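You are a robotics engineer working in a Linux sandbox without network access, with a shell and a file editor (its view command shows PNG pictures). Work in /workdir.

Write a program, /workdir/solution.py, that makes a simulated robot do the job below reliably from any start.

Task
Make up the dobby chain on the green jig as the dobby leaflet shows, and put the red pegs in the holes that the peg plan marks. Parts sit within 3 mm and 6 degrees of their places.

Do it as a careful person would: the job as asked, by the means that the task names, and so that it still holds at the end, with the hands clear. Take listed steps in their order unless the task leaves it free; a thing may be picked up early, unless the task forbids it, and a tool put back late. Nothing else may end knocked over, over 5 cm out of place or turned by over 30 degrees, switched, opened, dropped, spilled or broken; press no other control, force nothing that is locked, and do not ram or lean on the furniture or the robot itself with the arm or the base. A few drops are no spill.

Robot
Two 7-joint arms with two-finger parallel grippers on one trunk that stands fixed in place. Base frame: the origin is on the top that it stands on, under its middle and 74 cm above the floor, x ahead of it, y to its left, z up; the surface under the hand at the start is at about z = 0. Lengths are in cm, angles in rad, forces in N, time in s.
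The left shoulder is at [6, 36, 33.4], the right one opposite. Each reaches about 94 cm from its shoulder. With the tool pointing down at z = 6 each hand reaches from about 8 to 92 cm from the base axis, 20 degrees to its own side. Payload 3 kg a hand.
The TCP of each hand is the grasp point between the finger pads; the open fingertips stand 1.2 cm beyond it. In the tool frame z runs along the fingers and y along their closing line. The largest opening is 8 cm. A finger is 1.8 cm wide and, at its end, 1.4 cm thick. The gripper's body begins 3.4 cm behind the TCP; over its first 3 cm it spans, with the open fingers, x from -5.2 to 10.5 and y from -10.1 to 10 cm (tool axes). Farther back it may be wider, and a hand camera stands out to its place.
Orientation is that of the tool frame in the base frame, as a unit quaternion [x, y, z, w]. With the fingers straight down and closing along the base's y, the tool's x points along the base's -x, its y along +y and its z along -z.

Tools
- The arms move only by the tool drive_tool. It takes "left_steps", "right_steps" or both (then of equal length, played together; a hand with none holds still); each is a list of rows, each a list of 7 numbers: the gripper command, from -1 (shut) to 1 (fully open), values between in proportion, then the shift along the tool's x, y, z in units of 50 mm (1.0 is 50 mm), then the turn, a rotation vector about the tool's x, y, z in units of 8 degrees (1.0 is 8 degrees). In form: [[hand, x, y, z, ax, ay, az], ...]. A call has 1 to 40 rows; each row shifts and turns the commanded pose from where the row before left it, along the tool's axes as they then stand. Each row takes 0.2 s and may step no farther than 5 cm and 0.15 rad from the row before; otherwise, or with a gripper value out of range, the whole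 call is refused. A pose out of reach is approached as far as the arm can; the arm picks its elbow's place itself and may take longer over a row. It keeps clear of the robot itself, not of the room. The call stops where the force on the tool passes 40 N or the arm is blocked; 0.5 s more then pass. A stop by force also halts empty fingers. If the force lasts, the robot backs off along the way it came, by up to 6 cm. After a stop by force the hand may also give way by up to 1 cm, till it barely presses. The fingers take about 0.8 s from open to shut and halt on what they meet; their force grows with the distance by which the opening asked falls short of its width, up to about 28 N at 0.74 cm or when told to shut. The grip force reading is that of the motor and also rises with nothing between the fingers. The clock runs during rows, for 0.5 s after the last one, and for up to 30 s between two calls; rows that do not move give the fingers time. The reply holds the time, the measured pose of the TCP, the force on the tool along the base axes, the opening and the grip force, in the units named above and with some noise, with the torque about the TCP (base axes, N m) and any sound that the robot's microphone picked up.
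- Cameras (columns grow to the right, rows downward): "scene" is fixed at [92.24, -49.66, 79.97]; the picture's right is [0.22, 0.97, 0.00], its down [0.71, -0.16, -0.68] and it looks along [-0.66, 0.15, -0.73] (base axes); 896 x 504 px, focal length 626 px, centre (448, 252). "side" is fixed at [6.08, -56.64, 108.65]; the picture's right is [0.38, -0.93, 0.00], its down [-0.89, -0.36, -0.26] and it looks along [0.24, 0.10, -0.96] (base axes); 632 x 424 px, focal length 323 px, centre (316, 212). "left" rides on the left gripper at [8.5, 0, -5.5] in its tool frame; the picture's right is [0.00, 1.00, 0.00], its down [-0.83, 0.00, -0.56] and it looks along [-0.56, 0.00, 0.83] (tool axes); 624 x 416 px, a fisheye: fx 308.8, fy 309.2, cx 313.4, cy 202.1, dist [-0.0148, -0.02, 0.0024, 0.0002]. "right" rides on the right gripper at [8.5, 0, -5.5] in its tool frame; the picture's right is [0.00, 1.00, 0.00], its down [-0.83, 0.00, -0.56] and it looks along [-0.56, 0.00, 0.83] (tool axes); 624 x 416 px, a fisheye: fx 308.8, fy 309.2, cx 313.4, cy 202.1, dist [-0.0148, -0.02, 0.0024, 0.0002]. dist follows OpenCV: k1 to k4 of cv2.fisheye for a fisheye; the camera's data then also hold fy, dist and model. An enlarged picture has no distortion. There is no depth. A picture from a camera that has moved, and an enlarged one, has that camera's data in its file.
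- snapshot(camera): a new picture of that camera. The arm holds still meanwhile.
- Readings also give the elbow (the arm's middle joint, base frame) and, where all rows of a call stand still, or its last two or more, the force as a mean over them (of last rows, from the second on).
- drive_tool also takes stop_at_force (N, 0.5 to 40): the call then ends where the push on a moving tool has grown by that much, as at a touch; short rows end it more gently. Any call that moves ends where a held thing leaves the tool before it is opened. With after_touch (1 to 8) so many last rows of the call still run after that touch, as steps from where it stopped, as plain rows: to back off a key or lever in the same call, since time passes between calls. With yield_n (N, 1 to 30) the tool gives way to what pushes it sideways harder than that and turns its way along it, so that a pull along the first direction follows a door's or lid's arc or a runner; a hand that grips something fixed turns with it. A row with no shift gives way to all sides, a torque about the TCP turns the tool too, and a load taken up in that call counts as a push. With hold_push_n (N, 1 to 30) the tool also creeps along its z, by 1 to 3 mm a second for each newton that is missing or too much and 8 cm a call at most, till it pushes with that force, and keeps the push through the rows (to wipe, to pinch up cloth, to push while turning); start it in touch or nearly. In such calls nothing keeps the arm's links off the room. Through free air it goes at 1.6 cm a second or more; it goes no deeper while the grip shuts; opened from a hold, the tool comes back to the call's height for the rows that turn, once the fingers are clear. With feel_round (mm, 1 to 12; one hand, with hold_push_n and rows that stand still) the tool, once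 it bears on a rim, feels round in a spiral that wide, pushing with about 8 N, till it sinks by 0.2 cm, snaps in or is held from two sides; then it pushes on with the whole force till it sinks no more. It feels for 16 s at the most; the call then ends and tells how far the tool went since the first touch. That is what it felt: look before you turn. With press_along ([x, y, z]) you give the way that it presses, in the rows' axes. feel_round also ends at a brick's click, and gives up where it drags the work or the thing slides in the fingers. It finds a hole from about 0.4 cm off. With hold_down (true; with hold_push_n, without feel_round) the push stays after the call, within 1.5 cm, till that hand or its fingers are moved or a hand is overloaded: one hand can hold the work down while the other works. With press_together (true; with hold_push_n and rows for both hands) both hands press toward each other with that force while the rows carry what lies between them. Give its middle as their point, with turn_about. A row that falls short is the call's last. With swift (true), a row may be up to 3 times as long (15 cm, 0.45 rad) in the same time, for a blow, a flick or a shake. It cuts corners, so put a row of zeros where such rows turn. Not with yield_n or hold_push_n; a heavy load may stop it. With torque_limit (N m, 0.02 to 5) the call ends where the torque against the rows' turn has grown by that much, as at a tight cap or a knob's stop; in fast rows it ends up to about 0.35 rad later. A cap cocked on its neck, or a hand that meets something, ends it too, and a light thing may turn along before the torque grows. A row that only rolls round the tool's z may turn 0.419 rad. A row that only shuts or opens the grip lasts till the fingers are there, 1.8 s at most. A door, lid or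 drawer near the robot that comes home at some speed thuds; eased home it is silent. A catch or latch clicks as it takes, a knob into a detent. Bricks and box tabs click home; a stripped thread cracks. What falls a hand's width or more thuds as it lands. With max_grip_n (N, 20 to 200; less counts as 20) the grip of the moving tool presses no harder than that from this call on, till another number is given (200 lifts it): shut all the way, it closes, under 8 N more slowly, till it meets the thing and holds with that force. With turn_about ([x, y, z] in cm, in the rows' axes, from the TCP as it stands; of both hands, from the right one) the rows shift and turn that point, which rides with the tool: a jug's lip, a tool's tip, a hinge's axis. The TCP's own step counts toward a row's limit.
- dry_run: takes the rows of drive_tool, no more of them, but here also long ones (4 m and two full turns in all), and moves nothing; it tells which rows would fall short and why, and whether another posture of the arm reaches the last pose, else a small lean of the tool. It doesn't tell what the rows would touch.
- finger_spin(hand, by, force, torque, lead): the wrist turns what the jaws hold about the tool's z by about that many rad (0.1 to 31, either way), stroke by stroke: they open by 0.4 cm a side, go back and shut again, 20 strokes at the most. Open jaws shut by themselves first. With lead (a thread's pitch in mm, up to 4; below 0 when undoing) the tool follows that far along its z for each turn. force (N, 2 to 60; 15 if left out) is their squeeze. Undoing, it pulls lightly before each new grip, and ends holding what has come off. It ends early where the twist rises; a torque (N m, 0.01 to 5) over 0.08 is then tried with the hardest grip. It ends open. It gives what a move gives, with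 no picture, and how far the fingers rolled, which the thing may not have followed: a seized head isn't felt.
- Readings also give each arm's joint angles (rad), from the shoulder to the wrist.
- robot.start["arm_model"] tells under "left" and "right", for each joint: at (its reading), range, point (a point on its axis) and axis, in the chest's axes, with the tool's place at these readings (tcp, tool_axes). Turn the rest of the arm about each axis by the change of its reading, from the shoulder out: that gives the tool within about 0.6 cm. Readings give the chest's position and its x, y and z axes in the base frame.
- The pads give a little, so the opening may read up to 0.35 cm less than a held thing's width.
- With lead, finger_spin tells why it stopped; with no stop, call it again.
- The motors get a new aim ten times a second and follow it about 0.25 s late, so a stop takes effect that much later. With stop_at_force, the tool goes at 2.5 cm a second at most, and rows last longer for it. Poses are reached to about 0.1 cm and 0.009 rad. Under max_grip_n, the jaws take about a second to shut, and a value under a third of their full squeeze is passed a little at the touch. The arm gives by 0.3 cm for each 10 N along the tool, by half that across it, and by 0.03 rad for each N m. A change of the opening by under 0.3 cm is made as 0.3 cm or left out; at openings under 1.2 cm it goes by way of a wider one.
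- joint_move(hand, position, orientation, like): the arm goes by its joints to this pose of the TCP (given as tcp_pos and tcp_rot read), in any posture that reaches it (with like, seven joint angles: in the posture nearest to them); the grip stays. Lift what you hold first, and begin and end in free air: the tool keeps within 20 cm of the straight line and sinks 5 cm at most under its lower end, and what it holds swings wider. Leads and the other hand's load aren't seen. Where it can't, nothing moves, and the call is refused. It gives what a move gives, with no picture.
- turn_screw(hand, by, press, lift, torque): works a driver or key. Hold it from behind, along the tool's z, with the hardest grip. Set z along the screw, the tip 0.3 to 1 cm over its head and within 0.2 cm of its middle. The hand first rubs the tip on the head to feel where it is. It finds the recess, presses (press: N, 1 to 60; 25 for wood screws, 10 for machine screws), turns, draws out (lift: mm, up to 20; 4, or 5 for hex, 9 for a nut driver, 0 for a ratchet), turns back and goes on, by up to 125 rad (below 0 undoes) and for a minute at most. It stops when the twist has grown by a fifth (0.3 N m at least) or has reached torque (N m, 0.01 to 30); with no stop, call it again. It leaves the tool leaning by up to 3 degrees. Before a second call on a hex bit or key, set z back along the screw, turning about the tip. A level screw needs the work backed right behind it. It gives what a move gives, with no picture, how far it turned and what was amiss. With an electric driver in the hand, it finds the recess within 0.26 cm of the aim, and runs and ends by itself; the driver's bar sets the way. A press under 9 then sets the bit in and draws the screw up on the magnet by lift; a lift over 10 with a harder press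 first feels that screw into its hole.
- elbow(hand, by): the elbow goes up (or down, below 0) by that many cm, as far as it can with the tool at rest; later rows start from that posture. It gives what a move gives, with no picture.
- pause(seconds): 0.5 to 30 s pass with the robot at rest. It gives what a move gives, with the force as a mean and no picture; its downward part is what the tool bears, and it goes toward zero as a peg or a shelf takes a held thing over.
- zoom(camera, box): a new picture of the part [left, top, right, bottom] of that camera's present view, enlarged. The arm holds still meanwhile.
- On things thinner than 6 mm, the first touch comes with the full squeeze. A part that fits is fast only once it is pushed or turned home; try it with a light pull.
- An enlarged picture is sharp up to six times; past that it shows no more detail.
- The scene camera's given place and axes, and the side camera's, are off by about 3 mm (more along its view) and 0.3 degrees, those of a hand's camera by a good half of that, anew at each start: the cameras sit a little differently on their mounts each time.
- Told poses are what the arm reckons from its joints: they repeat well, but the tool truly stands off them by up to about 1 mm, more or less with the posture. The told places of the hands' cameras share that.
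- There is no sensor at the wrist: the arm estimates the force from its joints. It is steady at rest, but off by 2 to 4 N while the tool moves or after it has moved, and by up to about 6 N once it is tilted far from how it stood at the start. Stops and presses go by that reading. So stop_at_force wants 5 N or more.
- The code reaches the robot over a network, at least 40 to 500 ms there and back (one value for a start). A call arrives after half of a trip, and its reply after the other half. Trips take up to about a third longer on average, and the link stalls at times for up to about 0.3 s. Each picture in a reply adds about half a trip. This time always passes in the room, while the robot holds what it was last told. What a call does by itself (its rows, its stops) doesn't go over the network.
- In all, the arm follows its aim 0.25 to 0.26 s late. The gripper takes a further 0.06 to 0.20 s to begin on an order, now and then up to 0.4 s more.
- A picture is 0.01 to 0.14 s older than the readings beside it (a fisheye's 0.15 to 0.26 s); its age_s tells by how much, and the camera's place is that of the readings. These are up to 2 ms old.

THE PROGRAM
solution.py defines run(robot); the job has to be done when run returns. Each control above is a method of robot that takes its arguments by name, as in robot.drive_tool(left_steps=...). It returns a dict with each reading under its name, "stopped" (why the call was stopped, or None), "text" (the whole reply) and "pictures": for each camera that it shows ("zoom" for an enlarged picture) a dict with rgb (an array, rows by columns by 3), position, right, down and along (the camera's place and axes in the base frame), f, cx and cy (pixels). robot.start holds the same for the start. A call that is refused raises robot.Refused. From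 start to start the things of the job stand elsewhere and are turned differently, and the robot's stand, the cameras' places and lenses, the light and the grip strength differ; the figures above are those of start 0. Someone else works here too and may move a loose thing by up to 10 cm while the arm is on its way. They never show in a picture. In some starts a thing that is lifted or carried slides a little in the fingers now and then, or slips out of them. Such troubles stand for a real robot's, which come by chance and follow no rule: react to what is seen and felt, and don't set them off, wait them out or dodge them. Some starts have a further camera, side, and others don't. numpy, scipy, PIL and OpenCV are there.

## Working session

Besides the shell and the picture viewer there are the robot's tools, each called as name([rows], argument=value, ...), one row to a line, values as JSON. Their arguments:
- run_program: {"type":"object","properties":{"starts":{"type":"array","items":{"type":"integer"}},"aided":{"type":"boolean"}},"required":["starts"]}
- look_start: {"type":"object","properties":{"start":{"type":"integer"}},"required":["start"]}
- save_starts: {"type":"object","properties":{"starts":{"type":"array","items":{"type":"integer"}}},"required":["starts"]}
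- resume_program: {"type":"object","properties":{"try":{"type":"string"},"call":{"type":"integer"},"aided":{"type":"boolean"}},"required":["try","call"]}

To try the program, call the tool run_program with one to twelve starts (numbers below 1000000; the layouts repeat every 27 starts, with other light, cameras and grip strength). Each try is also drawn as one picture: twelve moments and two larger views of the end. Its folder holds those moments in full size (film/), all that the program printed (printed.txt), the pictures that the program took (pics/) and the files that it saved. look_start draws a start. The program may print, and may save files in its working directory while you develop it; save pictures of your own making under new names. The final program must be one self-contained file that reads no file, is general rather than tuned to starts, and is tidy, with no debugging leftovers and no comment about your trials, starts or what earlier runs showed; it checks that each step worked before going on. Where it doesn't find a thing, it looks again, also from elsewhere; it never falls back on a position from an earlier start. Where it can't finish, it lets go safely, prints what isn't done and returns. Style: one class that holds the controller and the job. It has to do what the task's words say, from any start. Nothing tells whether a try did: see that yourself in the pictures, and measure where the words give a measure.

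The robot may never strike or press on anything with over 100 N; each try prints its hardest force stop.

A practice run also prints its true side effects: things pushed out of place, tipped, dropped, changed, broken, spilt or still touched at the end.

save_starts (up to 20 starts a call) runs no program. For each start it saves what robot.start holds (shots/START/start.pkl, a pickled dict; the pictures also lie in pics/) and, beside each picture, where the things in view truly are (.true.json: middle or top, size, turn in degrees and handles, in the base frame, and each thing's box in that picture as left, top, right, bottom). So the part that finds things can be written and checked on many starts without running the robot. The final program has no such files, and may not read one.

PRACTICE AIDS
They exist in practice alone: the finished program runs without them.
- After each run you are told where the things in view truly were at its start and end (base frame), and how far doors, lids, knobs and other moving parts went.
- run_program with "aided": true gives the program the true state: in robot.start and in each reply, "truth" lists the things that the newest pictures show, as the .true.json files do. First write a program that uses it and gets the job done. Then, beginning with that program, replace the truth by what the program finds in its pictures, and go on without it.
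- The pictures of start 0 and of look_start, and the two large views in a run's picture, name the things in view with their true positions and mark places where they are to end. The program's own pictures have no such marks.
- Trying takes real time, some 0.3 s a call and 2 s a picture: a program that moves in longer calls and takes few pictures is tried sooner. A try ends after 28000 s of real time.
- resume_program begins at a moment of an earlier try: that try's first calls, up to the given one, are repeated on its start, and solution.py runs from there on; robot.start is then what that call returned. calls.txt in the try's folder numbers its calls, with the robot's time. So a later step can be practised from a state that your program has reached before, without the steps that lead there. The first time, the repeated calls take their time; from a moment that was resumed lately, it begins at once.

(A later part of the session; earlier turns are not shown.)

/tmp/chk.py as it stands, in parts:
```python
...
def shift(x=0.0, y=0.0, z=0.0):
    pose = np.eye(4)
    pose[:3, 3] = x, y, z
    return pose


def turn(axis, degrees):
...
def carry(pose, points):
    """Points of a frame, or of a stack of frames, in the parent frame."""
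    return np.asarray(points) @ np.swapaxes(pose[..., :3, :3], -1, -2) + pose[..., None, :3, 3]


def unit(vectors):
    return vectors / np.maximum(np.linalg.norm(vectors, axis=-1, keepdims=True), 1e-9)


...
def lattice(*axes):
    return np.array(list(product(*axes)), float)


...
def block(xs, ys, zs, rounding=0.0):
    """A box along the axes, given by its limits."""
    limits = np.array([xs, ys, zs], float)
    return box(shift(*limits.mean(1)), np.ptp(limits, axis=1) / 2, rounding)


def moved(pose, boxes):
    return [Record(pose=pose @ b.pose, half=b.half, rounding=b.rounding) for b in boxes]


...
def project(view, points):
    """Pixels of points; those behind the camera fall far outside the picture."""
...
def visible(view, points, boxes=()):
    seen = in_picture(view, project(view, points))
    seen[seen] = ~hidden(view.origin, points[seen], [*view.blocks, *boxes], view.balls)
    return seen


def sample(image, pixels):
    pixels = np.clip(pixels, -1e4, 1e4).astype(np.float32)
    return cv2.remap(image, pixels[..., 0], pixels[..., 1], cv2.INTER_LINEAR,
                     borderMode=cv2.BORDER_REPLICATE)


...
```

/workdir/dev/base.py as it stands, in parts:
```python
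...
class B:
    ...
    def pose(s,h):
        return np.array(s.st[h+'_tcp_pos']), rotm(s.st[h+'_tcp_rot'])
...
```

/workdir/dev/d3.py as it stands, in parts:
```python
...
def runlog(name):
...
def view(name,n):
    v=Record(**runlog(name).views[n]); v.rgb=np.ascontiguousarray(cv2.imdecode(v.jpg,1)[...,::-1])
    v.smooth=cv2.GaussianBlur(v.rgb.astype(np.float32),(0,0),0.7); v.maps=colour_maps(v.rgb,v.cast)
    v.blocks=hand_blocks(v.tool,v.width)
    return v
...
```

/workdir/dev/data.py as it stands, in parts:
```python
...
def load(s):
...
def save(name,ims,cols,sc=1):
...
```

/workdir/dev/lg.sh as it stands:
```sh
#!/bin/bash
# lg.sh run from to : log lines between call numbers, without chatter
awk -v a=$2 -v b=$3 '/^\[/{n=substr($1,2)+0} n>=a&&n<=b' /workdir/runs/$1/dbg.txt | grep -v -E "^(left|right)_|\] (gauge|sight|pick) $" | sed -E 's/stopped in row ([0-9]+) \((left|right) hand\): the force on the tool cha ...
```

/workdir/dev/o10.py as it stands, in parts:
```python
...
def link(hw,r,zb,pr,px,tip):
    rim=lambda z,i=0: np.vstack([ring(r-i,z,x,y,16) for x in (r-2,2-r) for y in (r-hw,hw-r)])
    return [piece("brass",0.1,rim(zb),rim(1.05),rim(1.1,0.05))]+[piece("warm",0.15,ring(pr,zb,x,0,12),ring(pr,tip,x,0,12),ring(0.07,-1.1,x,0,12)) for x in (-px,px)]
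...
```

```bash
cd /workdir; dev/lg.sh 019_start7 408 440 170; grep -n -A24 "survey done" runs/019_start7/dbg.txt | tail -22 | cut -c1-120
```

```text
[408] joint right 0 [ 51.16 -28.68 10.44] w 3.92 F [ 0. -1.4 0.2] t 621.1 
[409] joint right 0 [44.46 5.59 20.85] w 3.92 F [-2.6 -0.4 0.3] t 624.3 
[410] joint right 0 [35.87 19.73 24.14] w 3.92 F [-5.8 -2.1 0.2] t 626.8 
[412] fit link q0.40 n71 moved [-0.02 -0.03 0.06] [0.25 1.71 1.1 ] | err [-0.01 -1.28 0.05] tyaw -9.0 ttilt 87
[412] fit link q0.40 n71 moved [-0.02 -0.04 0.07] [0.46 1.68 1.27] | err [-0.02 -1.29 0.06] tyaw -9.0 ttilt 87
[412] gauge done 0.1s tool in part [-0.06 -0.14 -0.2 ] z[0.02 0.08 1. ] yaw-92.2
[413] drive left 1 [ 9.1 79.21 36.91] w 2.34 F [-0.6 0. 0. ] t 629.7 
[414] joint left 0 [37.14 32.52 23.12] w 2.34 F [-1.4 0.8 -2. ] t 634.1 
[415] drive left 4 [36.34 24.46 23.79] w 2.34 F [-1.6 0.8 0.3] t 635.6 
[416] drive left 8 {'stop_at_force': 8} [36.11 21.52 23.94] w 2.34 F [ 0.5 0. -0.7] t 637.8 
[417] drive left 1 [36.1 21.5 23.95] w 1.14 F [-1.1 0.1 0.3] t 638.9 
[418] drive right 1 [35.86 19.73 24.1 ] w 4.93 F [-6. -1.7 1.2] t 639.9 
[419] drive right 8 [34.25 9.06 25.32] w 4.93 F [-6.5 -0.3 1.3] t 642.9 
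[420] joint right 0 [ 47.31 -46.64 27.22] w 4.93 F [-2.9 -1.7 0.8] t 645.9 
[421] joint right 0 [ 9.05 -79.13 36.96] w 4.93 F [ 1. -0.8 0.6] t 648.3 
[423] fit link q0.41 n43 moved [0.03 0.03 0.13] [-0.36 0.05 0.4 ] | err [-0.06 -1.25 0.26] tyaw -9.0 ttilt 87
[423] fit link q0.40 n42 moved [0.06 0.07 0.16] [-0.57 0.08 0.63] | err [-0.02 -1.21 0.29] tyaw -9.0 ttilt 87
[423] fit link q0.35 n32 moved [0.21 0.31 0.24] [-1.9 0.28 2.11] | err [-0.32 -0.71 -0.07] tyaw -9.0 ttilt 87
[423] fit link q0.35 n45 moved [0.11 0.2 0.2 ] [-5.46 0.81 6.05] | err [-0.19 -1.03 0.12] tyaw -9.0 ttilt 87
[423] fit link q0.33 n47 moved [-0.13 -0.15 0.02] [ 8.89 -1.32 -9.85] | err [ 0.01 -1.38 0.35] tyaw -9.0 ttilt 87
[423] fit link q0.15 n49 moved [-0.05 0.31 0.2 ] [-4.46 0.66 4.94] | err [ 0.34 -0.72 0.73] tyaw -9.0 ttilt 87
[423] gauge done 0.3s tool in part [-0.1 0.08 1.56] z[-0.01 -0. -1. ] yaw-0.3
[423] insert [29.03 16.51 3.4 ] left w1.15 pitch0 gap0.89 tool [29.13 16.43 4.96] z[ 0.01 0. -1. ] yaw179.6
[424] joint left 0 [29.12 16.45 11.32] w 1.12 F [ 0.7 -0.7 0.9] t 654.0 
[426] fit link q0.34 n37 moved [ 0.13 -0.02 0.1 ] [0. 0.03 0. ] | err [ 0.07 0.09 -1.23] tyaw -91.0 ttilt 178
[426] fit link q0.36 n36 moved [ 0.12 -0.02 0.11] [0. 0.19 0. ] | err [ 0.05 0.1 -1.21] tyaw -91.0 ttilt 178
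[426] fit link q0.25 n24 moved [ 0.22 -0.08 0.19] [0. 0.67 0. ] | err [ 0.79 0.03 -0.96] tyaw -91.0 ttilt 178
[426] fit link q0.23 n34 moved [-0.15 -0.06 -0.28] [-0.01 -2.43 -0.01] | err [ 0.09 0.05 -1.59] tyaw -91.0 ttilt 178
[426] fit link q0.30 n39 moved [ 0.35 -0.02 -0.15] [ -0.08 -13.89 -0.08] | err [-0. 0.1 -1.39] tyaw -91.0 ttilt 178
[426] fit link q0.18 n45 moved [-0.2 -0.12 0.13] [0.05 8.96 0.05] | err [-0.84 0. -0.88] tyaw -91.0 ttilt 178
[426] gauge done 0.1s tool in part [-0.1 0.08 1.56] z[-0.01 -0. -1. ] yaw-0.3
[426] fit top q0.68 n84 moved [0.17 0.09 0.06] [0. 0. 0.54] 
[426] fit top q0.66 n86 moved [0.2 0.12 0.06] [0. 0. 0.25] 
[426] sight done 0.3s target-place [0.12 0.11 0.06] held-target [-0.12 -0.1 6.31]
[427] drive left 2 [29.28 16.52 8.81] w 1.12 F [ 1. -1.2 1.1] t 656.9 
[428] drive left 4 {'stop_at_force': 10} [29.23 16.52 6.95] w 1.12 F [0.8 0. 1.5] t 658.3 
[430] fit link q0.36 n36 moved [ 0.16 -0.07 0.08] [-0. 0.08 0. ] | err [ 0.08 0.04 -1.23] tyaw -90.0 ttilt 178
[430] fit link q0.35 n36 moved [ 0.17 -0.07 0.08] [ 0. -0.19 -0. ] | err [ 0.09 0.04 -1.22] tyaw -90.0 ttilt 178
[430] fit link q0.38 n24 moved [-0.02 -0.1 0.39] [-0.01 3.39 0.02] | err [ 0.53 0.01 -0.74] tyaw -90.0 ttilt 178
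[430] fit link q0.43 n34 moved [ 0.02 -0.08 0.45] [-0.01 3.19 0.02] | err [ 0.23 0.04 -0.83] tyaw -90.0 ttilt 178
[430] fit link q0.34 n36 moved [ 0.33 -0.07 -0.14] [ 0.03 -13.66 -0.08] | err [-0.05 0.05 -1.35] tyaw -90.0 ttilt 178
[430] fit link q0.11 n47 moved [ 0.15 -0.07 -0.4 ] [-0.01 3.87 0.02] | err [-0.51 0.05 -1.39] tyaw -90.0 ttilt 178
[430] gauge done 0.1s tool in part [-0.1 0. 1.1] z[ 0.28 -0.01 -0.96] yaw-0.3
[430] fit top q0.61 n73 moved [0.17 0.06 0.07] [0. 0. 0.53] 
[430] fit top q0.47 n43 moved [0.19 0.09 0.06] [0. 0. 0.18] 
[430] sight done 0.3s target-place [0.12 0.08 0.06] held-target [ 0.28 -0.04 2.4 ]
[431] drive left 12 {'stop_at_force': 8} [29.27 16.54 6.11] w 1.12 F [0. 0.1 0.3] t 663.0 
[432] drive left 10 {'stop_at_force': 8} [29.32 16.47 5.42] w 1.12 F [-1.3 0.4 2.2] t 664.8 TOUCH r6
[433] drive left 4 {'feel_round': 4} [28.75 17.13 5.27] w 1.12 F [-1.6 -2.9 6. ] t 675.7 
[434] drive left 3 {'stop_at_force': 10} [29.24 16.64 6.31] w 1.12 F [ 0.3 -0.2 -0.2] t 676.9 
[436] fit link q0.36 n34 moved [-0.08 0.04 0.1 ] [ 0. -1.18 -0. ] | err [-0.11 0.07 -0.77] tyaw -90.0 ttilt 168
[436] fit link q0.31 n34 moved [-0.12 0.03 0.05] [-0. 2.17 0. ] | err [-0.15 0.07 -0.83] tyaw -90.0 ttilt 168
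[436] fit link q0.29 n24 moved [ 0.26 -0.02 -0.16] [ 0. -0.09 -0. ] | err [ 0.51 0.02 -0.84] tyaw -90.0 ttilt 168
[436] fit link q0.36 n31 moved [-0.05 0.04 0.2 ] [-0. 2.48 0.01] | err [ 0.05 0.08 -0.61] tyaw -90.0 ttilt 168
[436] fit link q0.37 n36 moved [-0.14 0.04 -0.2 ] [ 0.01 -5.99 -0.01] | err [-0.32 0.08 -1.08] tyaw -90.0 ttilt 168
[436] fit link q0.07 n40 moved [0.29 0.04 0.14] [-0.01 4.82 0.01] | err [-0.08 0.08 -0.67] tyaw -90.0 ttilt 168
[436] gauge done 0.2s tool in part [-0.2 0.04 1. ] z[ 0.3 -0.01 -0.95] yaw-0.2
[436] fit top q0.66 n71 moved [0.17 0.06 0.07] [0. 0. 0.47] 
[436] fit top q0.53 n29 moved [0.2 0.08 0.05] [0. 0. 0.06] 
[436] sight done 0.3s target-place [0.14 0.07 0.06] held-target [-0.08 0.1 1.87]
[437] drive left 3 {'stop_at_force': 8} [29.36 16.54 6.02] w 1.12 F [0. 1.3 0.1] t 679.8 
[438] drive left 10 {'stop_at_force': 8} [29.43 16.6 5.32] w 1.12 F [-0.4 -1.2 3.2] t 681.4 TOUCH r5
[439] drive left 4 {'feel_round': 4} [28.51 16.63 5.25] w 1.12 F [ 0.5 -2.4 10. ] t 688.5 
[440] drive left 3 {'stop_at_force': 10} [29.2 16.62 6.18] w 1.12 F [ 0.1 -1. -0.7] t 689.7 
1147:[827] survey done 38.4s 
1148-      lag [40.02  6.9   2.7 ] z[0. 0. 1.] yaw89.9 SEATED
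1149-      lag [31.22  6.9   2.7 ] z[0. 0. 1.] yaw89.9 SEATED
1150-      lag [35.62  6.9   2.7 ] z[0. 0. 1.] yaw89.9 SEATED
1151-      lag [26.82  6.91  2.7 ] z[0. 0. 1.] yaw89.9 SEATED
1152-      link [37.83 16.5   3.4 ] z[0. 0. 1.] yaw-0.1 SEATED
1153-      link [33.43 16.5   3.4 ] z[0. 0. 1.] yaw-0.1 SEATED
1154-      link [29.03 16.51  3.4 ] z[0. 0. 1.] yaw-0.1 SEATED
1155-      link [29.01 -2.69  3.4 ] z[0. 0. 1.] yaw-0.1 SEATED
1156-      link [37.81 -2.7   3.4 ] z[0. 0. 1.] yaw-0.1 SEATED
1157-      link [33.41 -2.7   3.4 ] z[0. 0. 1.] yaw-0.1 SEATED
1158-      peg [40.03 13.9   4.  ] z[0. 0. 1.] yaw-0.1 SEATED
1159-      peg [40.02  5.5   4.  ] z[0. 0. 1.] yaw-0.1 SEATED
1160-      peg [26.82  2.71  4.  ] z[0. 0. 1.] yaw-0.1 SEATED
1161-      peg [26.83 11.11  4.  ] z[0. 0. 1.] yaw-0.1 SEATED
1162-      peg [35.62 -0.1   4.  ] z[0. 0. 1.] yaw-0.1 SEATED
1163-      peg [35.62  8.3   4.  ] z[0. 0. 1.] yaw-0.1 SEATED
1164-      peg [31.23 11.1   4.  ] z[0. 0. 1.] yaw-0.1 SEATED
1165-      peg [26.83 13.91  4.  ] z[0. 0. 1.] yaw-0.1 SEATED
1166-      peg [31.22  8.3   4.  ] z[0. 0. 1.] yaw-0.1 SEATED
1167-      peg [35.62  5.5   4.  ] z[0. 0. 1.] yaw-0.1 SEATED
1168-[828]     joint left 0  [ 9.03 79.17 36.93] w 8.0 F [-0.1 -1.   1.2] t 1295.5 
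```

```bash
cd /workdir; grep -n "inspect" runs/019_start7/dbg.txt | cut -c1-190 | head; dev/lg.sh 019_start7 394 407 170
```

```text
52:[83] inspect link [ 52.88 -34.24   1.08] z[0. 0. 1.] yaw83.4
65:[101] inspect done 1.5s [ 52.92 -34.15   2.39] z[ 0.07 -0.   -1.  ] yaw83.4 | err [0.02 0.05 1.29] tyaw -7.0 ttilt 0
66:[101] inspect peg [ 12.73 -25.3    0.76] z[0.54 0.84 0.  ] yaw57.4
77:[117] inspect done 0.9s [ 12.79 -25.19   0.6 ] z[0.54 0.84 0.  ] yaw57.6 | err [0.09 0.11 0.  ] tyaw -33.0 ttilt 90
78:[117] inspect peg [45.84  0.17  0.69] z[1.   0.05 0.  ] yaw3.1
82:[126] inspect done 0.7s [45.69  0.26  0.6 ] z[1.   0.05 0.  ] yaw3.2 
83:[126] inspect peg [50.2   0.35  0.64] z[0.99 0.12 0.  ] yaw6.7
89:[137] inspect done 0.7s [50.07  0.45  0.6 ] z[0.99 0.1  0.  ] yaw5.9 
[395] fit link q0.49 n65 moved [0.09 0.05 0.02] [0. 0. 0.78] | err [0.03 0.07 0.12] tyaw 92.0 ttilt 0
[395] insert done 0.8s True
[395] next_pick link
[395] next_pick done 0.4s [ 52.92 -34.15 2.39] z[ 0.07 -0. -1. ] yaw83.4 right w4.0 pitch180 gap0.63 tool [ 52.9 -34.15 2.64] z[ 0.07 -0. -1. ] yaw173.4
[396] joint right 0 [ 48.04 -36.58 15. ] w 8.0 F [-0.2 -0.1 1.1] t 605.2 
[397] joint right 0 [ 52.89 -34.2 10.19] w 8.0 F [ 0.5 -1.2 0.9] t 607.6 
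[399] fit link q0.46 n77 moved [0.01 0.03 0. ] [ 0. 0. -0.31] | err [0.03 0.07 1.29] tyaw -7.0 ttilt 0
[400] drive right 1 [ 52.89 -34.11 10.18] w 4.9 F [ 0.3 -1. 0.4] t 610.3 
[401] drive right 2 [ 52.91 -34.17 6.45] w 4.9 F [ 0.1 -0.7 1.2] t 611.3 
[402] drive right 10 {'stop_at_force': 8} [ 52.89 -34.15 2.63] w 4.9 F [ 0.7 -1.2 1. ] t 614.0 
[403] drive right 1 [ 52.9 -34.15 2.65] w 3.92 F [ 0.8 -1.2 1.2] t 615.7 
[404] drive right 3 [ 52.88 -34.13 6.41] w 3.92 F [-0.7 -0.9 -0.3] t 617.0 
[405] drive right 3 [ 52.92 -34.15 10.25] w 3.92 F [-0.2 -1.8 -0.3] t 618.2 
[407] fit link q0.50 n70 moved [ 0.16 -0.02 0.02] [-0.15 3.74 -0.67] | err [0.22 0.05 1.29] tyaw -6.0 ttilt 1
[407] fit link q0.50 n70 moved [ 0.16 -0.03 0.02] [0.34 3.81 0.08] | err [0.22 0.04 1.29] tyaw -6.0 ttilt 1
[407] gauge done 0.1s tool in part [-0.03 -0.19 -0.24] z[0.01 0.07 1. ] yaw-90.6
[407] hand_over 
```

```bash
cd /workdir; cat > dev/i1.py <<'E'
exec(open('/workdir/dev/d3.py').read())
name=sys.argv[1]; a,b=int(sys.argv[2]),int(sys.argv[3])
ns=[n for n in runlog(name).views if a<n<=b]
ims=[]
for n in ns:
    v=view(name,n); ims.append(v.rgb.copy())
    print(n, v.rgb.shape, v.origin.round(1))
for n in ns:
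    v=view(name,n); ims.append(np.dstack([v.maps['brass'],v.maps['warm'],v.maps['wood']]).__mul__(255).astype(np.uint8))
save('/workdir/dev/v.png',ims,len(ns),0.8)
E
python3 dev/i1.py 019_start7 83 101
```

```text
88 (624, 624, 3) [ 52.9 -34.4  23.2]
93 (624, 624, 3) [ 44.7 -26.   19.8]
101 (624, 624, 3) [ 47.7 -39.6  21.7]
```

View /workdir/dev/v.png

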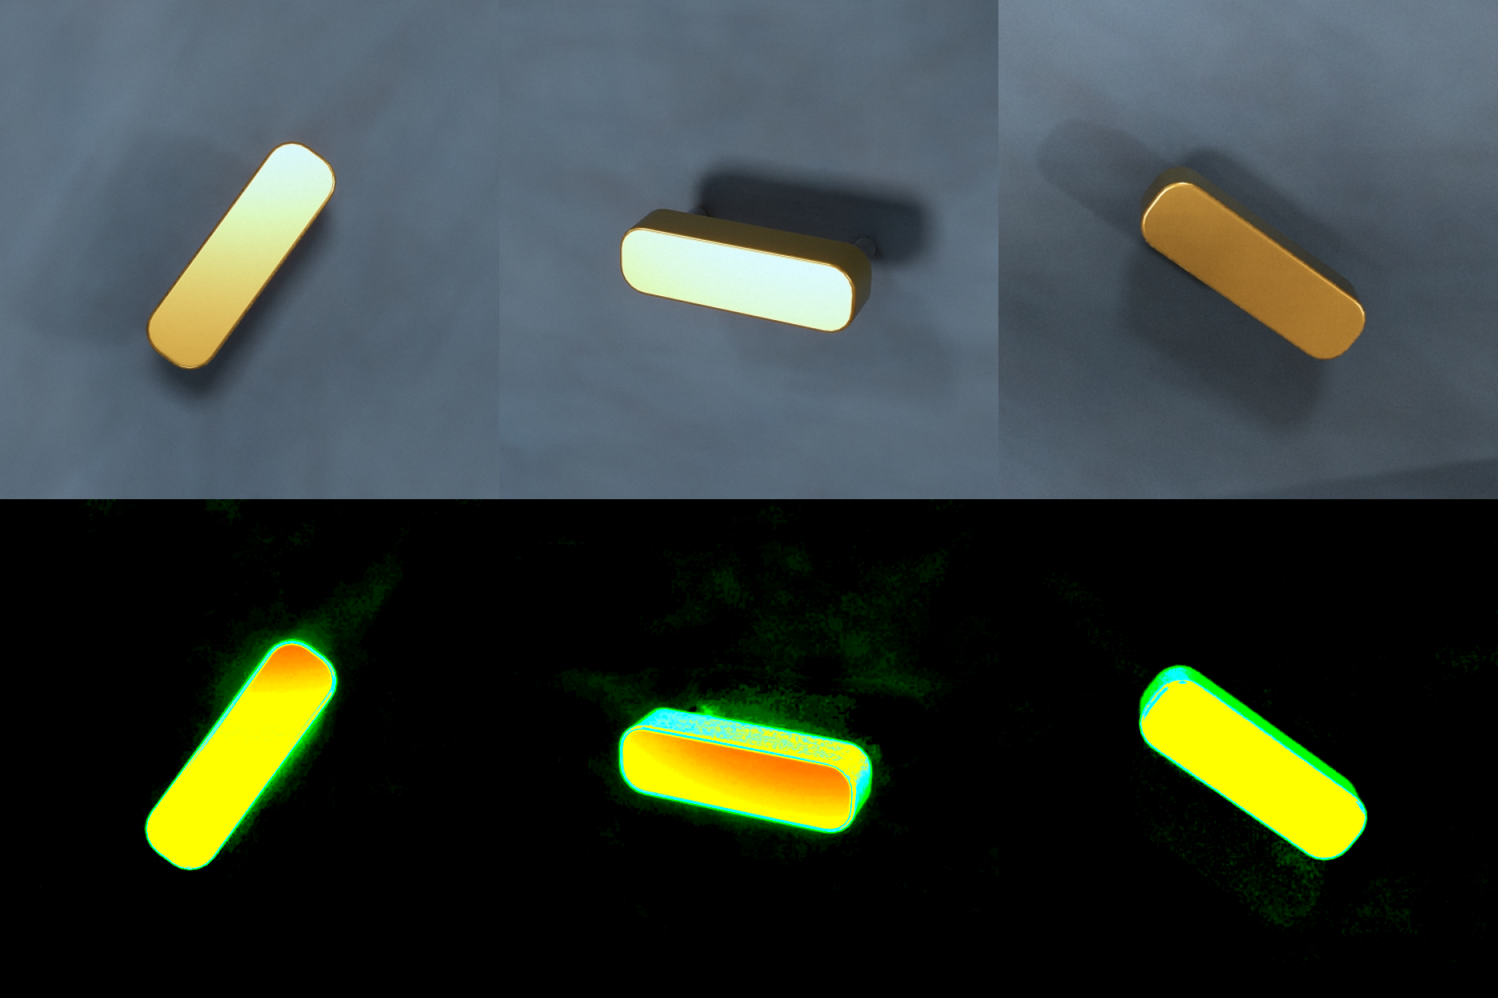

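```bash
cd /workdir; for r in runs/019_* runs/018_* runs/017_* runs/016_*; do [ -f $r/dbg.txt ] && awk -v r=$(basename $r) '/\] inspect link/{s=$1; p=$0; l=1} /\] inspect (peg|lag)/{l=0} /inspect done/&&l{print r, s, $0}' $r/dbg.txt; done | sed -E 's/ +/ /g; s/inspect done [0-9.]+s//' | cut -c1-170
```

```text
019_start0 [294] [303]  [ 21.51 -48.76 0.59] z[-0.76 -0.65 0. ] yaw-49.7 | err [ 0.11 -0.06 -0.01] tyaw 43.0 ttilt 90
019_start0 [526] [535]  [36.81 -6.47 0.59] z[-0.77 -0.64 0. ] yaw-50.5 | err [ 0.11 0.13 -0.01] tyaw -129.0 ttilt 90
019_start0 [633] [642]  [35.86 -6.27 0.59] z[-0.34 -0.94 0. ] yaw-19.7 | err [ 0.16 0.03 -0.01] tyaw 91.0 ttilt 90
019_start0 [723] [732]  [32.65 -0.99 1.1 ] z[ 0. -0. -1.] yaw89.3 | err [0.05 0.11 0. ] tyaw -1.0 ttilt 180
019_start1 [92] [101]  [31.54 -7.36 0.59] z[-0.85 -0.52 0. ] yaw-58.7 | err [ 0.04 0.04 -0.01] tyaw 29.0 ttilt 90
019_start1 [101] [110]  [19.91 -2.36 0.59] z[-0.87 -0.49 0. ] yaw-61.0 | err [ 0.11 0.04 -0.01] tyaw 32.0 ttilt 90
019_start1 [110] [121]  [50.99 -4.81 2.51] z[ 0.09 -0. -1. ] yaw88.7 | err [-0.01 -0.01 1.41] tyaw 179.0 ttilt 0
019_start1 [460] [469]  [31.61 -7.43 0.81] z[-0.86 -0.52 0. ] yaw-58.9 | err [ 0.11 -0.03 0.21] tyaw 29.0 ttilt 90
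019_start1 [469] [480]  [54.44 -6.43 -0.2 ] z[0. 0. 1.] yaw65.8 | err [-0.06 -0.03 -1.3 ] tyaw -24.0 ttilt 180
019_start1 [570] [580]  [31.62 -7.43 0.82] z[-0.86 -0.52 0. ] yaw-58.9 | err [ 0.12 -0.03 0.22] tyaw 29.0 ttilt 90
019_start1 [580] [591]  [54.28 -6.94 1.1 ] z[ 0. -0. -1.] yaw51.0 | err [-0.12 -0.04 0. ] tyaw -39.0 ttilt 180
019_start1 [705] [705]  [67.6 1.7 0.57] z[ 1. -0.02 0. ] yaw89.0 
019_start1 [705] [714]  [31.65 -7.28 0.59] z[-0.85 -0.53 0. ] yaw-58.1 | err [ 0.15 0.12 -0.01] tyaw 29.0 ttilt 90
019_start1 [852] [862]  [26.39 27.44 0.59] z[-0.97 -0.26 0. ] yaw-75.0 | err [-0.01 -0.06 -0.01] tyaw 14.0 ttilt 90
019_start10 [78] [87]  [ 51.38 -22.84 0.96] z[0. 0. 1.] yaw115.4 | err [-0.02 -0.14 -0.14] tyaw -155.0 ttilt 0
019_start10 [87] [96]  [20.58 -0.02 1.1 ] z[0. 0. 1.] yaw45.7 | err [0.08 0.08 0. ] tyaw 136.0 ttilt 0
019_start12 [84] [98]  [ 50.06 -33.76 1.2 ] z[-0.2 -0.03 0.98] yaw97.7 | err [0.16 0.14 0.1 ] tyaw 8.0 ttilt 0
019_start12 [407] [417]  [47. 0.23 0.67] z[1. 0.01 0. ] yaw90.4 | err [-0.1 -0.07 0.07] tyaw -3.0 ttilt 90
019_start12 [528] [539]  [47.38 0.38 0.7 ] z[ 0.97 -0.01 0.23] yaw88.1 | err [0.28 0.08 0.1 ] tyaw -3.0 ttilt 90
019_start12 [687] [698]  [47. 0.24 0.7 ] z[1. 0.01 0. ] yaw90.4 | err [-0.1 -0.06 0.1 ] tyaw -3.0 ttilt 90
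019_start12 [698] [708]  [ 12.44 -24.73 1.29] z[ 0.12 0.06 -0.99] yaw151.2 | err [-0.06 0.07 0.19] tyaw 62.0 ttilt 180
019_start12 [860] [871]  [ 12.49 -24.8 1.2 ] z[ 0.08 0.14 -0.99] yaw151.6 | err [-0.01 0. 0.1 ] tyaw 62.0 ttilt 180
019_start12 [871] [871]  [ 6.49 -44.09 1.04] z[ 0. -0. -1.] yaw34.7 
019_start2 [132] [141]  [ 31.12 -34.79 1.1 ] z[0. 0. 1.] yaw58.0 | err [ 0.02 -0.09 0. ] tyaw 148.0 ttilt 0
019_start2 [141] [155]  [ 36.96 -41.88 1.53] z[-0.05 0.05 1. ] yaw48.5 | err [0.16 0.12 0.43] tyaw 138.0 ttilt 0
019_start4 [62] [71]  [ 37.11 -48.93 1.1 ] z[ 0. -0. -1.] yaw1.6 | err [0.01 0.07 0. ] tyaw 92.0 ttilt 180
019_start4 [281] [290]  [ 37.1 -48.93 1.1 ] z[ 0. -0. -1.] yaw1.7 | err [-0. 0.07 0. ] tyaw 92.0 ttilt 180
019_start4 [340] [349]  [ 22.7 -81.02 1.1 ] z[ 0. 0. -1.] yaw101.2 | err [0.1 0.08 0. ] tyaw 11.0 ttilt 180
019_start4 [349] [358]  [ 37.12 -49. -0.2 ] z[0. 0. 1.] yaw1.6 | err [ 0.02 0. -1.3 ] tyaw 92.0 ttilt 180
019_start4 [588] [597]  [32.86 2.81 1.1 ] z[ 0. 0. -1.] yaw116.2 | err [0.06 0.01 0. ] tyaw -154.0 ttilt 180
019_start4 [928] [940]  [ 53.91 -42.24 0.9 ] z[-1. 0.01 0. ] yaw-90.4 
019_start4 [1320] [1332]  [ 54.33 -42.44 0.9 ] z[-1. 0.02 0. ] yaw-91.3 
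019_start5 [78] [87]  [9.78 1.22 1.1 ] z[0. 0. 1.] yaw89.9 | err [0.08 0.02 0. ] tyaw 0.0 ttilt 0
019_start5 [87] [96]  [46.63 -2.24 2.36] z[ 0.01 0. -1. ] yaw38.7 | err [0.13 0.06 1.26] tyaw 129.0 ttilt 0
019_start5 [237] [246]  [44.45 8.08 1.1 ] z[0. 0. 1.] yaw112.0 | err [0.15 0.08 0. ] tyaw -158.0 ttilt 0
019_start5 [246] [257]  [48.66 -9.94 1.1 ] z[0. 0. 1.] yaw59.5 | err [0.16 0.06 0. ] tyaw 150.0 ttilt 0
019_start5 [257] [266]  [18.53 -2.36 2.34] z[ 0.02 -0. -1. ] yaw53.6 | err [0.13 0.04 1.24] tyaw 144.0 ttilt 0
019_start5 [266] [275]  [ 25.77 -31.66 1.1 ] z[0. 0. 1.] yaw2.5 | err [0.17 0.14 0. ] tyaw -87.0 ttilt 0
019_start5 [275] [285]  [9.81 1.24 1.1 ] z[0. 0. 1.] yaw90.0 | err [0.11 0.04 0. ] tyaw 0.0 ttilt 0
019_start7 [83] [101]  [ 52.92 -34.15 2.39] z[ 0.07 -0. -1. ] yaw83.4 | err [0.02 0.05 1.29] tyaw -7.0 ttilt 0
019_start8 [98] [107]  [ 43.17 -21.48 2.43] z[ 0.01 -0.05 -1. ] yaw-4.9 | err [0.17 0.12 1.33] tyaw 85.0 ttilt 0
019_start8 [290] [299]  [16.78 6.17 1.1 ] z[0. 0. 1.] yaw102.2 | err [0.08 0.17 0. ] tyaw -168.0 ttilt 0
019_start8 [299] [308]  [ 43.16 -21.49 1.1 ] z[0. 0. 1.] yaw-4.9 | err [0.16 0.11 0. ] tyaw 85.0 ttilt 0
019_start8 [308] [322]  [ 40.27 -36.59 1.74] z[ 0.07 0.04 -1. ] yaw35.0 | err [0.17 0.11 0.64] tyaw -55.0 ttilt 0
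019_start8 [322] [332]  [ 12.91 -10.5 1.13] z[0.13 0.08 0.99] yaw114.6 | err [-0.09 -0.1 0.03] tyaw 24.0 ttilt 0
019_start8 [332] [346]  [ 12.04 -23.44 1.1 ] z[0. 0. 1.] yaw103.7 | err [ 0.04 -0.04 0. ] tyaw -166.0 ttilt 0
019_start8 [346] [355]  [ 33.71 -37.2 1.1 ] z[0. 0. 1.] yaw8.0 | err [0.21 0.1 0. ] tyaw 98.0 ttilt 0
019_start8 [572] [587]  [ 40.33 -36.56 1.6 ] z[ 0.02 -0. -1. ] yaw35.1 | err [0.23 0.14 0.5 ] tyaw -55.0 ttilt 0
019_start9 [62] [71]  [ 23.84 -59.4 1.11] z[-0.01 -0.17 0.99] yaw-2.0 | err [0.14 0.2 0.01] tyaw 88.0 ttilt 180
019_start9 [71] [80]  [ 33.64 -49.41 -0.2 ] z[0. 0. 1.] yaw144.0 | err [ 0.14 -0.01 -1.3 ] tyaw 54.0 ttilt 180
019_start9 [80] [89]  [ 49.86 -68.78 1.1 ] z[0. 0. 1.] yaw80.9 | err [0.06 0.02 0. ] tyaw -9.0 ttilt 0
019_start9 [260] [270]  [ 23.62 -59.58 -0.2 ] z[0. 0. 1.] yaw-2.1 | err [ 0.12 0.02 -1.3 ] tyaw 88.0 ttilt 180
019_start9 [270] [279]  [ 33.64 -49.41 1.1 ] z[ 0. 0. -1.] yaw144.1 | err [ 0.14 -0.01 0. ] tyaw 54.0 ttilt 180
019_start9 [440] [449]  [ 33.64 -49.41 1.1 ] z[ 0. 0. -1.] yaw144.0 | err [ 0.14 -0.01 0. ] tyaw 54.0 ttilt 180
019_start9 [449] [458]  [ 45.31 -41.04 0.59] z[-0.92 0.39 0. ] yaw-112.7 | err [ 0.11 0.06 -0.01] tyaw -19.0 ttilt 90
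019_start9 [458] [467]  [ 23.61 -59.55 -0.2 ] z[0. 0. 1.] yaw-1.9 | err [ 0.11 0.05 -1.3 ] tyaw 88.0 ttilt 180
019_start9 [507] [516]  [ 33.63 -49.4 1.1 ] z[ 0. 0. -1.] yaw143.7 | err [0.13 0. 0. ] tyaw 54.0 ttilt 180
019_start9 [516] [525]  [ 15.79 -64.07 -0.2 ] z[0. 0. 1.] yaw-1.9 | err [ 0.09 0.03 -1.3 ] tyaw 88.0 ttilt 180
019_start9 [525] [534]  [ 44.09 -40.59 0.59] z[ 0.92 -0.39 0. ] yaw67.3 | err [-1.11 0.51 -0.01] tyaw -19.0 ttilt 90
019_start9 [593] [602]  [ 33.64 -49.41 1.1 ] z[ 0. 0. -1.] yaw144.1 | err [ 0.14 -0.01 0. ] tyaw 54.0 ttilt 180
019_start9 [602] [611]  [ 45.32 -41.07 0.59] z[-0.92 0.38 0. ] yaw-112.6 | err [ 0.12 0.03 -0.01] tyaw -19.0 ttilt 90
019_start9 [651] [660]  [ 33.64 -49.4 1.1 ] z[ 0. 0. -1.] yaw144.0 | err [ 0.14 -0. 0. ] tyaw 54.0 ttilt 180
019_start9 [660] [669]  [ 45.33 -41.04 0.59] z[-0.92 0.38 0. ] yaw-112.6 | err [ 0.13 0.06 -0.01] tyaw -19.0 ttilt 90
019_start9 [714] [723]  [ 45.3 -41.04 0.59] z[-0.92 0.39 0. ] yaw-112.8 | err [ 0.1 0.06 -0.01] tyaw -19.0 ttilt 90
019_start9 [723] [732]  [ 33.63 -49.41 -0.2 ] z[0. 0. 1.] yaw144.2 | err [ 0.13 -0.01 -1.3 ] tyaw 54.0 ttilt 180
019_start9 [773] [782]  [ 45.91 -39.53 0.59] z[-0.93 0.36 0. ] yaw-111.2 | err [ 0.11 0.07 -0.01] tyaw -21.0 ttilt 90
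019_start9 [782] [791]  [ 33.61 -49.41 1.1 ] z[ 0. 0. -1.] yaw144.0 | err [ 0.11 -0.01 0. ] tyaw 54.0 ttilt 180
019_start9 [1014] [1023]  [ 0.85 -80.25 0.59] z[ 0.44 -0.9 0. ] yaw26.4 | err [ 0.05 0.05 -0.01] tyaw 121.0 ttilt 90
019_start9 [1193] [1203]  [48.17 -0.05 0.59] z[ 0.63 -0.78 0. ] yaw39.0 | err [ 0.07 0.05 -0.01] tyaw -41.0 ttilt 90
```

```bash
cd /workdir; cat > dev/i2.py <<'E'
exec(open('/workdir/dev/d3.py').read())
ims=[]
for arg in sys.argv[1:]:
    s,a,b=arg.split(':'); name='019_start'+s if '_' not in s else s
    ns=[n for n in runlog(name).views if int(a)<n<=int(b)][:3]
    for n in ns+[None]*(3-len(ns)):
        if n is None: ims.append(np.zeros((420,420,3),np.uint8)); continue
        v=view(name,n); im=v.rgb[102:522,102:522].copy(); cv2.putText(im,f'{s} {n}',(3,20),0,0.7,(255,255,0),1); ims.append(im)
save('/workdir/dev/v.png',ims,6,0.6)
E
python3 dev/i2.py 9:525:534 9:449:458 0:294:303 0:633:642 1:92:101 12:407:417 9:71:80 4:349:358 1:469:480 12:698:708
```

```text
(no output)
```

View /workdir/dev/v.png

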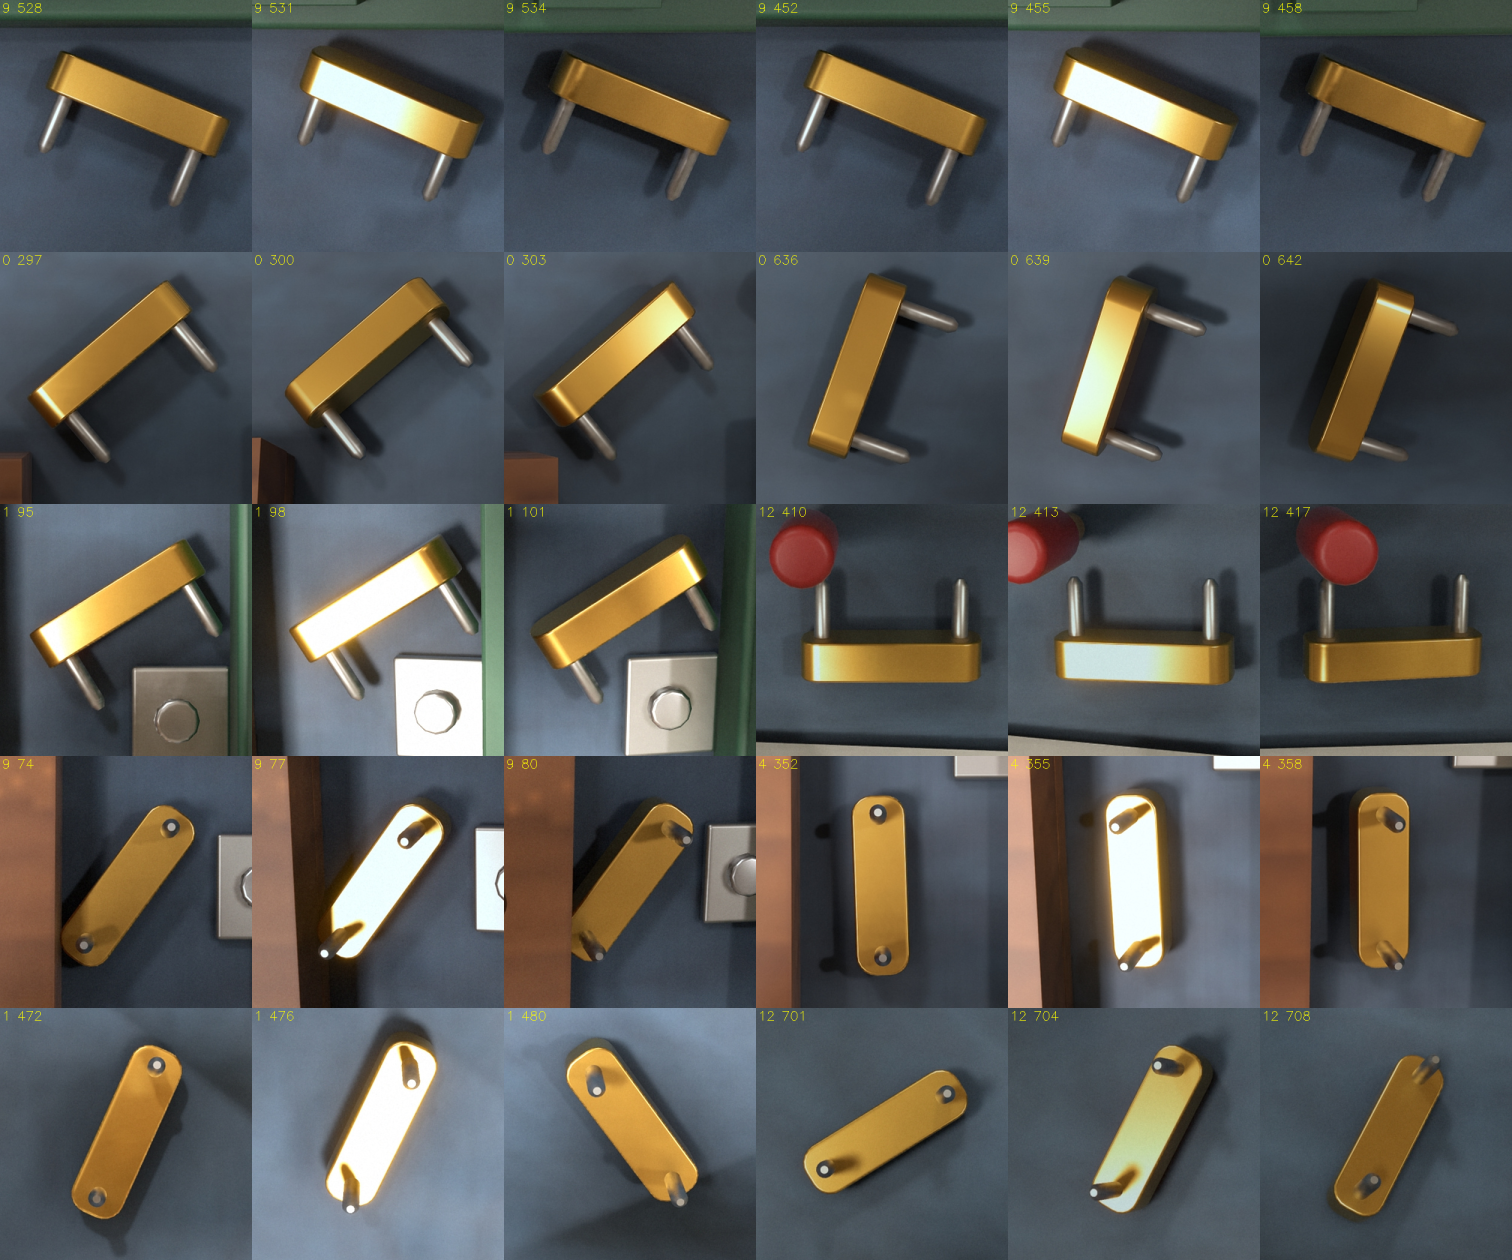

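```bash
cd /workdir; cat > dev/pin.py <<'E'
exec(open('/workdir/dev/d3.py').read())
import re
LINK_FLIP = shift(z=1.3) @ turn("x", 180)
def pin_ridges(views, pose, boxes):
    points = carry(pose, lattice((-1.5, 1.5), (0,), np.linspace(-0.9, -0.05, 6)))
    body = moved(pose, [block((-1.9, 1.9), (-0.6, 0.6), (0.2, 1.1))])
    ridges = [np.zeros(0)]
    for view in views:
        seen = points[visible(view, points, [*boxes, *body])]
        if len(seen):
            across = unit(np.cross(unit(seen - view.origin), pose[:3, 2] + 0.05 * pose[:3, 0]))
            spots = seen[:, None] + across[:, None] * np.array([-0.36, 0.36, -0.11, 0, 0.11])[:, None]
            colours = np.log(sample(view.smooth, project(view, spots)) + 20)
            colours = colours - 0.6 * colours.mean(-1, keepdims=True)
            first, second = colours[:, 2:] - colours[:, :1], colours[:, 2:] - colours[:, 1:2]
            ridges.append(np.sqrt(np.maximum((first * second).sum(-1).max(1), 0)))
    return np.concatenate(ridges)
if __name__=='__main__' and len(sys.argv)==1:
    out=[]
    for name in sorted(os.path.basename(p) for p in glob.glob('/workdir/runs/019_*')):
        L=runlog(name); done=set()
        for f in L.fits:
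            if f.name!='link' or f.n in done: continue
            done.add(f.n); v=view(name,f.views[0])
            T=np.array([t['centre'] for t in v.truth if t['name']=='brass link'])
            if not len(T): continue
            e=[np.linalg.norm(T-p[:3,3],axis=1).min() for p in (f.result,f.result@LINK_FLIP)]
            if min(e)>0.45: continue
            good=f.result if e[0]<e[1] else f.result@LINK_FLIP
            a,b=pin_ridges([v],good,f.boxes),pin_ridges([v],good@LINK_FLIP,f.boxes)
            out.append((name,f.n,'hand' if v.load else 'free',good[2,2],a,b))
        txt=open(f'/workdir/runs/{name}/dbg.txt').read()
        for m in re.finditer(r'\[(\d+)\] inspect link.*?\[(\d+)\] inspect done \S+ \[(.*?)\] z\[(.*?)\] yaw(\S+) (.*?)\n',txt,re.S):
            a,b=int(m[1]),int(m[2]); vs=[view(name,n) for n in L.views if a<n<=b]
            if not vs: continue
            p=np.array(m[3].split(),float); z=unit(np.array(m[4].split(),float)); yaw=np.radians(float(m[5])); x=np.array([np.cos(yaw),np.sin(yaw),0]); x=unit(x-z*(x@z))
            P=np.eye(4); P[:3]=np.c_[x,np.cross(z,x),z,p]
            T=np.array([t['centre'] for t in vs[0].truth if t['name']=='brass link'])
            if not len(T): continue
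            e=[np.linalg.norm(T-p[:3,3],axis=1).min() for p in (P,P@LINK_FLIP)]
            if min(e)>0.45: continue
            good=P if e[0]<e[1] else P@LINK_FLIP
            out.append((name,b,'insp',good[2,2],pin_ridges(vs,good,[]),pin_ridges(vs,good@LINK_FLIP,[])))
    pickle.dump(out,open('/workdir/dev/pin.pkl','wb'))
E
python3 dev/pin.py; cat > dev/pin2.py <<'E'
import pickle,numpy as np
out=pickle.load(open('/workdir/dev/pin.pkl','rb'))
for k in ('insp','free','hand'):
  for nm,sel in (('up',lambda z:z>.7),('side',lambda z:abs(z)<.7),('down',lambda z:z<-.7)):
    o=[x for x in out if x[2]==k and sel(x[3])]
    if not o: continue
    A=np.concatenate([x[4] for x in o]+[[0]]);B=np.concatenate([x[5] for x in o]+[[0]])
    print(k,nm,len(o),'true',len(A)//len(o),np.percentile(A,[10,50,90]).round(2),'false',len(B)//len(o),np.percentile(B,[50,90,97]).round(2))
    sc=lambda r:(np.clip(r/0.1,0,2)-1).sum()
    d=np.array([sc(x[4])-sc(x[5]) for x in o]); i=np.argsort(d)
    print('    worst',[(o[j][0][9:],o[j][1],round(d[j],1)) for j in i[:5]],'median',np.median(d).round(1))
E
python3 dev/pin2.py
```

```text
insp up 21 true 1 [0.   0.08 0.15] false 39 [0.   0.13 0.49]
    worst [('9', 71, np.float64(15.1)), ('12', 98, np.float64(16.0)), ('8', 346, np.float64(21.3)), ('10', 87, np.float64(22.3)), ('8', 332, np.float64(22.9))] median 27.2
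insp side 20 true 40 [0.32 0.59 0.84] false 40 [0.01 0.06 0.11]
    worst [('9', 723, np.float64(56.8)), ('12', 417, np.float64(57.2)), ('9', 458, np.float64(58.8)), ('9', 534, np.float64(59.1)), ('9', 669, np.float64(59.9))] median 62.7
insp down 21 true 36 [0.23 0.75 0.89] false 0 [0. 0. 0.]
    worst [('9', 791, np.float64(25.5)), ('9', 602, np.float64(25.7)), ('9', 279, np.float64(26.0)), ('9', 516, np.float64(26.0)), ('9', 732, np.float64(26.0))] median 31.2
free up 116 true 0 [0.   0.21 0.35] false 12 [0.01 0.21 0.52]
    worst [('9', 841, np.float64(2.3)), ('7', 310, np.float64(2.6)), ('3', 412, np.float64(2.9)), ('12', 603, np.float64(2.9)), ('12', 332, np.float64(3.1))] median 7.8
free side 15 true 11 [0.43 0.72 1.11] false 9 [0.   0.04 0.08]
    worst [('9', 615, np.float64(17.1)), ('9', 673, np.float64(17.2)), ('9', 848, np.float64(17.7)), ('9', 1211, np.float64(18.3)), ('9', 1050, np.float64(18.4))] median 19.1
free down 16 true 11 [0.29 0.56 0.85] false 0 [0.1  0.3  0.31]
    worst [('9', 564, np.float64(6.0)), ('9', 537, np.float64(6.3)), ('0', 744, np.float64(10.0)), ('9', 561, np.float64(10.0)), ('9', 796, np.float64(11.0))] median 12.0
hand up 167 true 4 [0.04 0.35 0.59] false 12 [0.04 0.26 0.58]
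    worst [('0', 804, np.float64(-5.7)), ('10', 309, np.float64(-5.3)), ('1', 321, np.float64(-3.5)), ('5', 617, np.float64(-0.3)), ('7', 322, np.float64(-0.1))] median 7.6
hand side 42 true 9 [0.   0.45 0.98] false 6 [0.07 0.44 0.68]
    worst [('9', 893, np.float64(-2.7)), ('1', 356, np.float64(-1.6)), ('0', 684, np.float64(-1.4)), ('0', 768, np.float64(-0.3)), ('4', 625, np.float64(0.5))] median 7.8
hand down 18 true 12 [0.   0.44 0.78] false 5 [0.01 0.19 0.31]
    worst [('4', 378, np.float64(-0.5)), ('4', 494, np.float64(3.8)), ('4', 621, np.float64(5.7)), ('4', 516, np.float64(6.5)), ('9', 804, np.float64(7.2))] median 11.8
```

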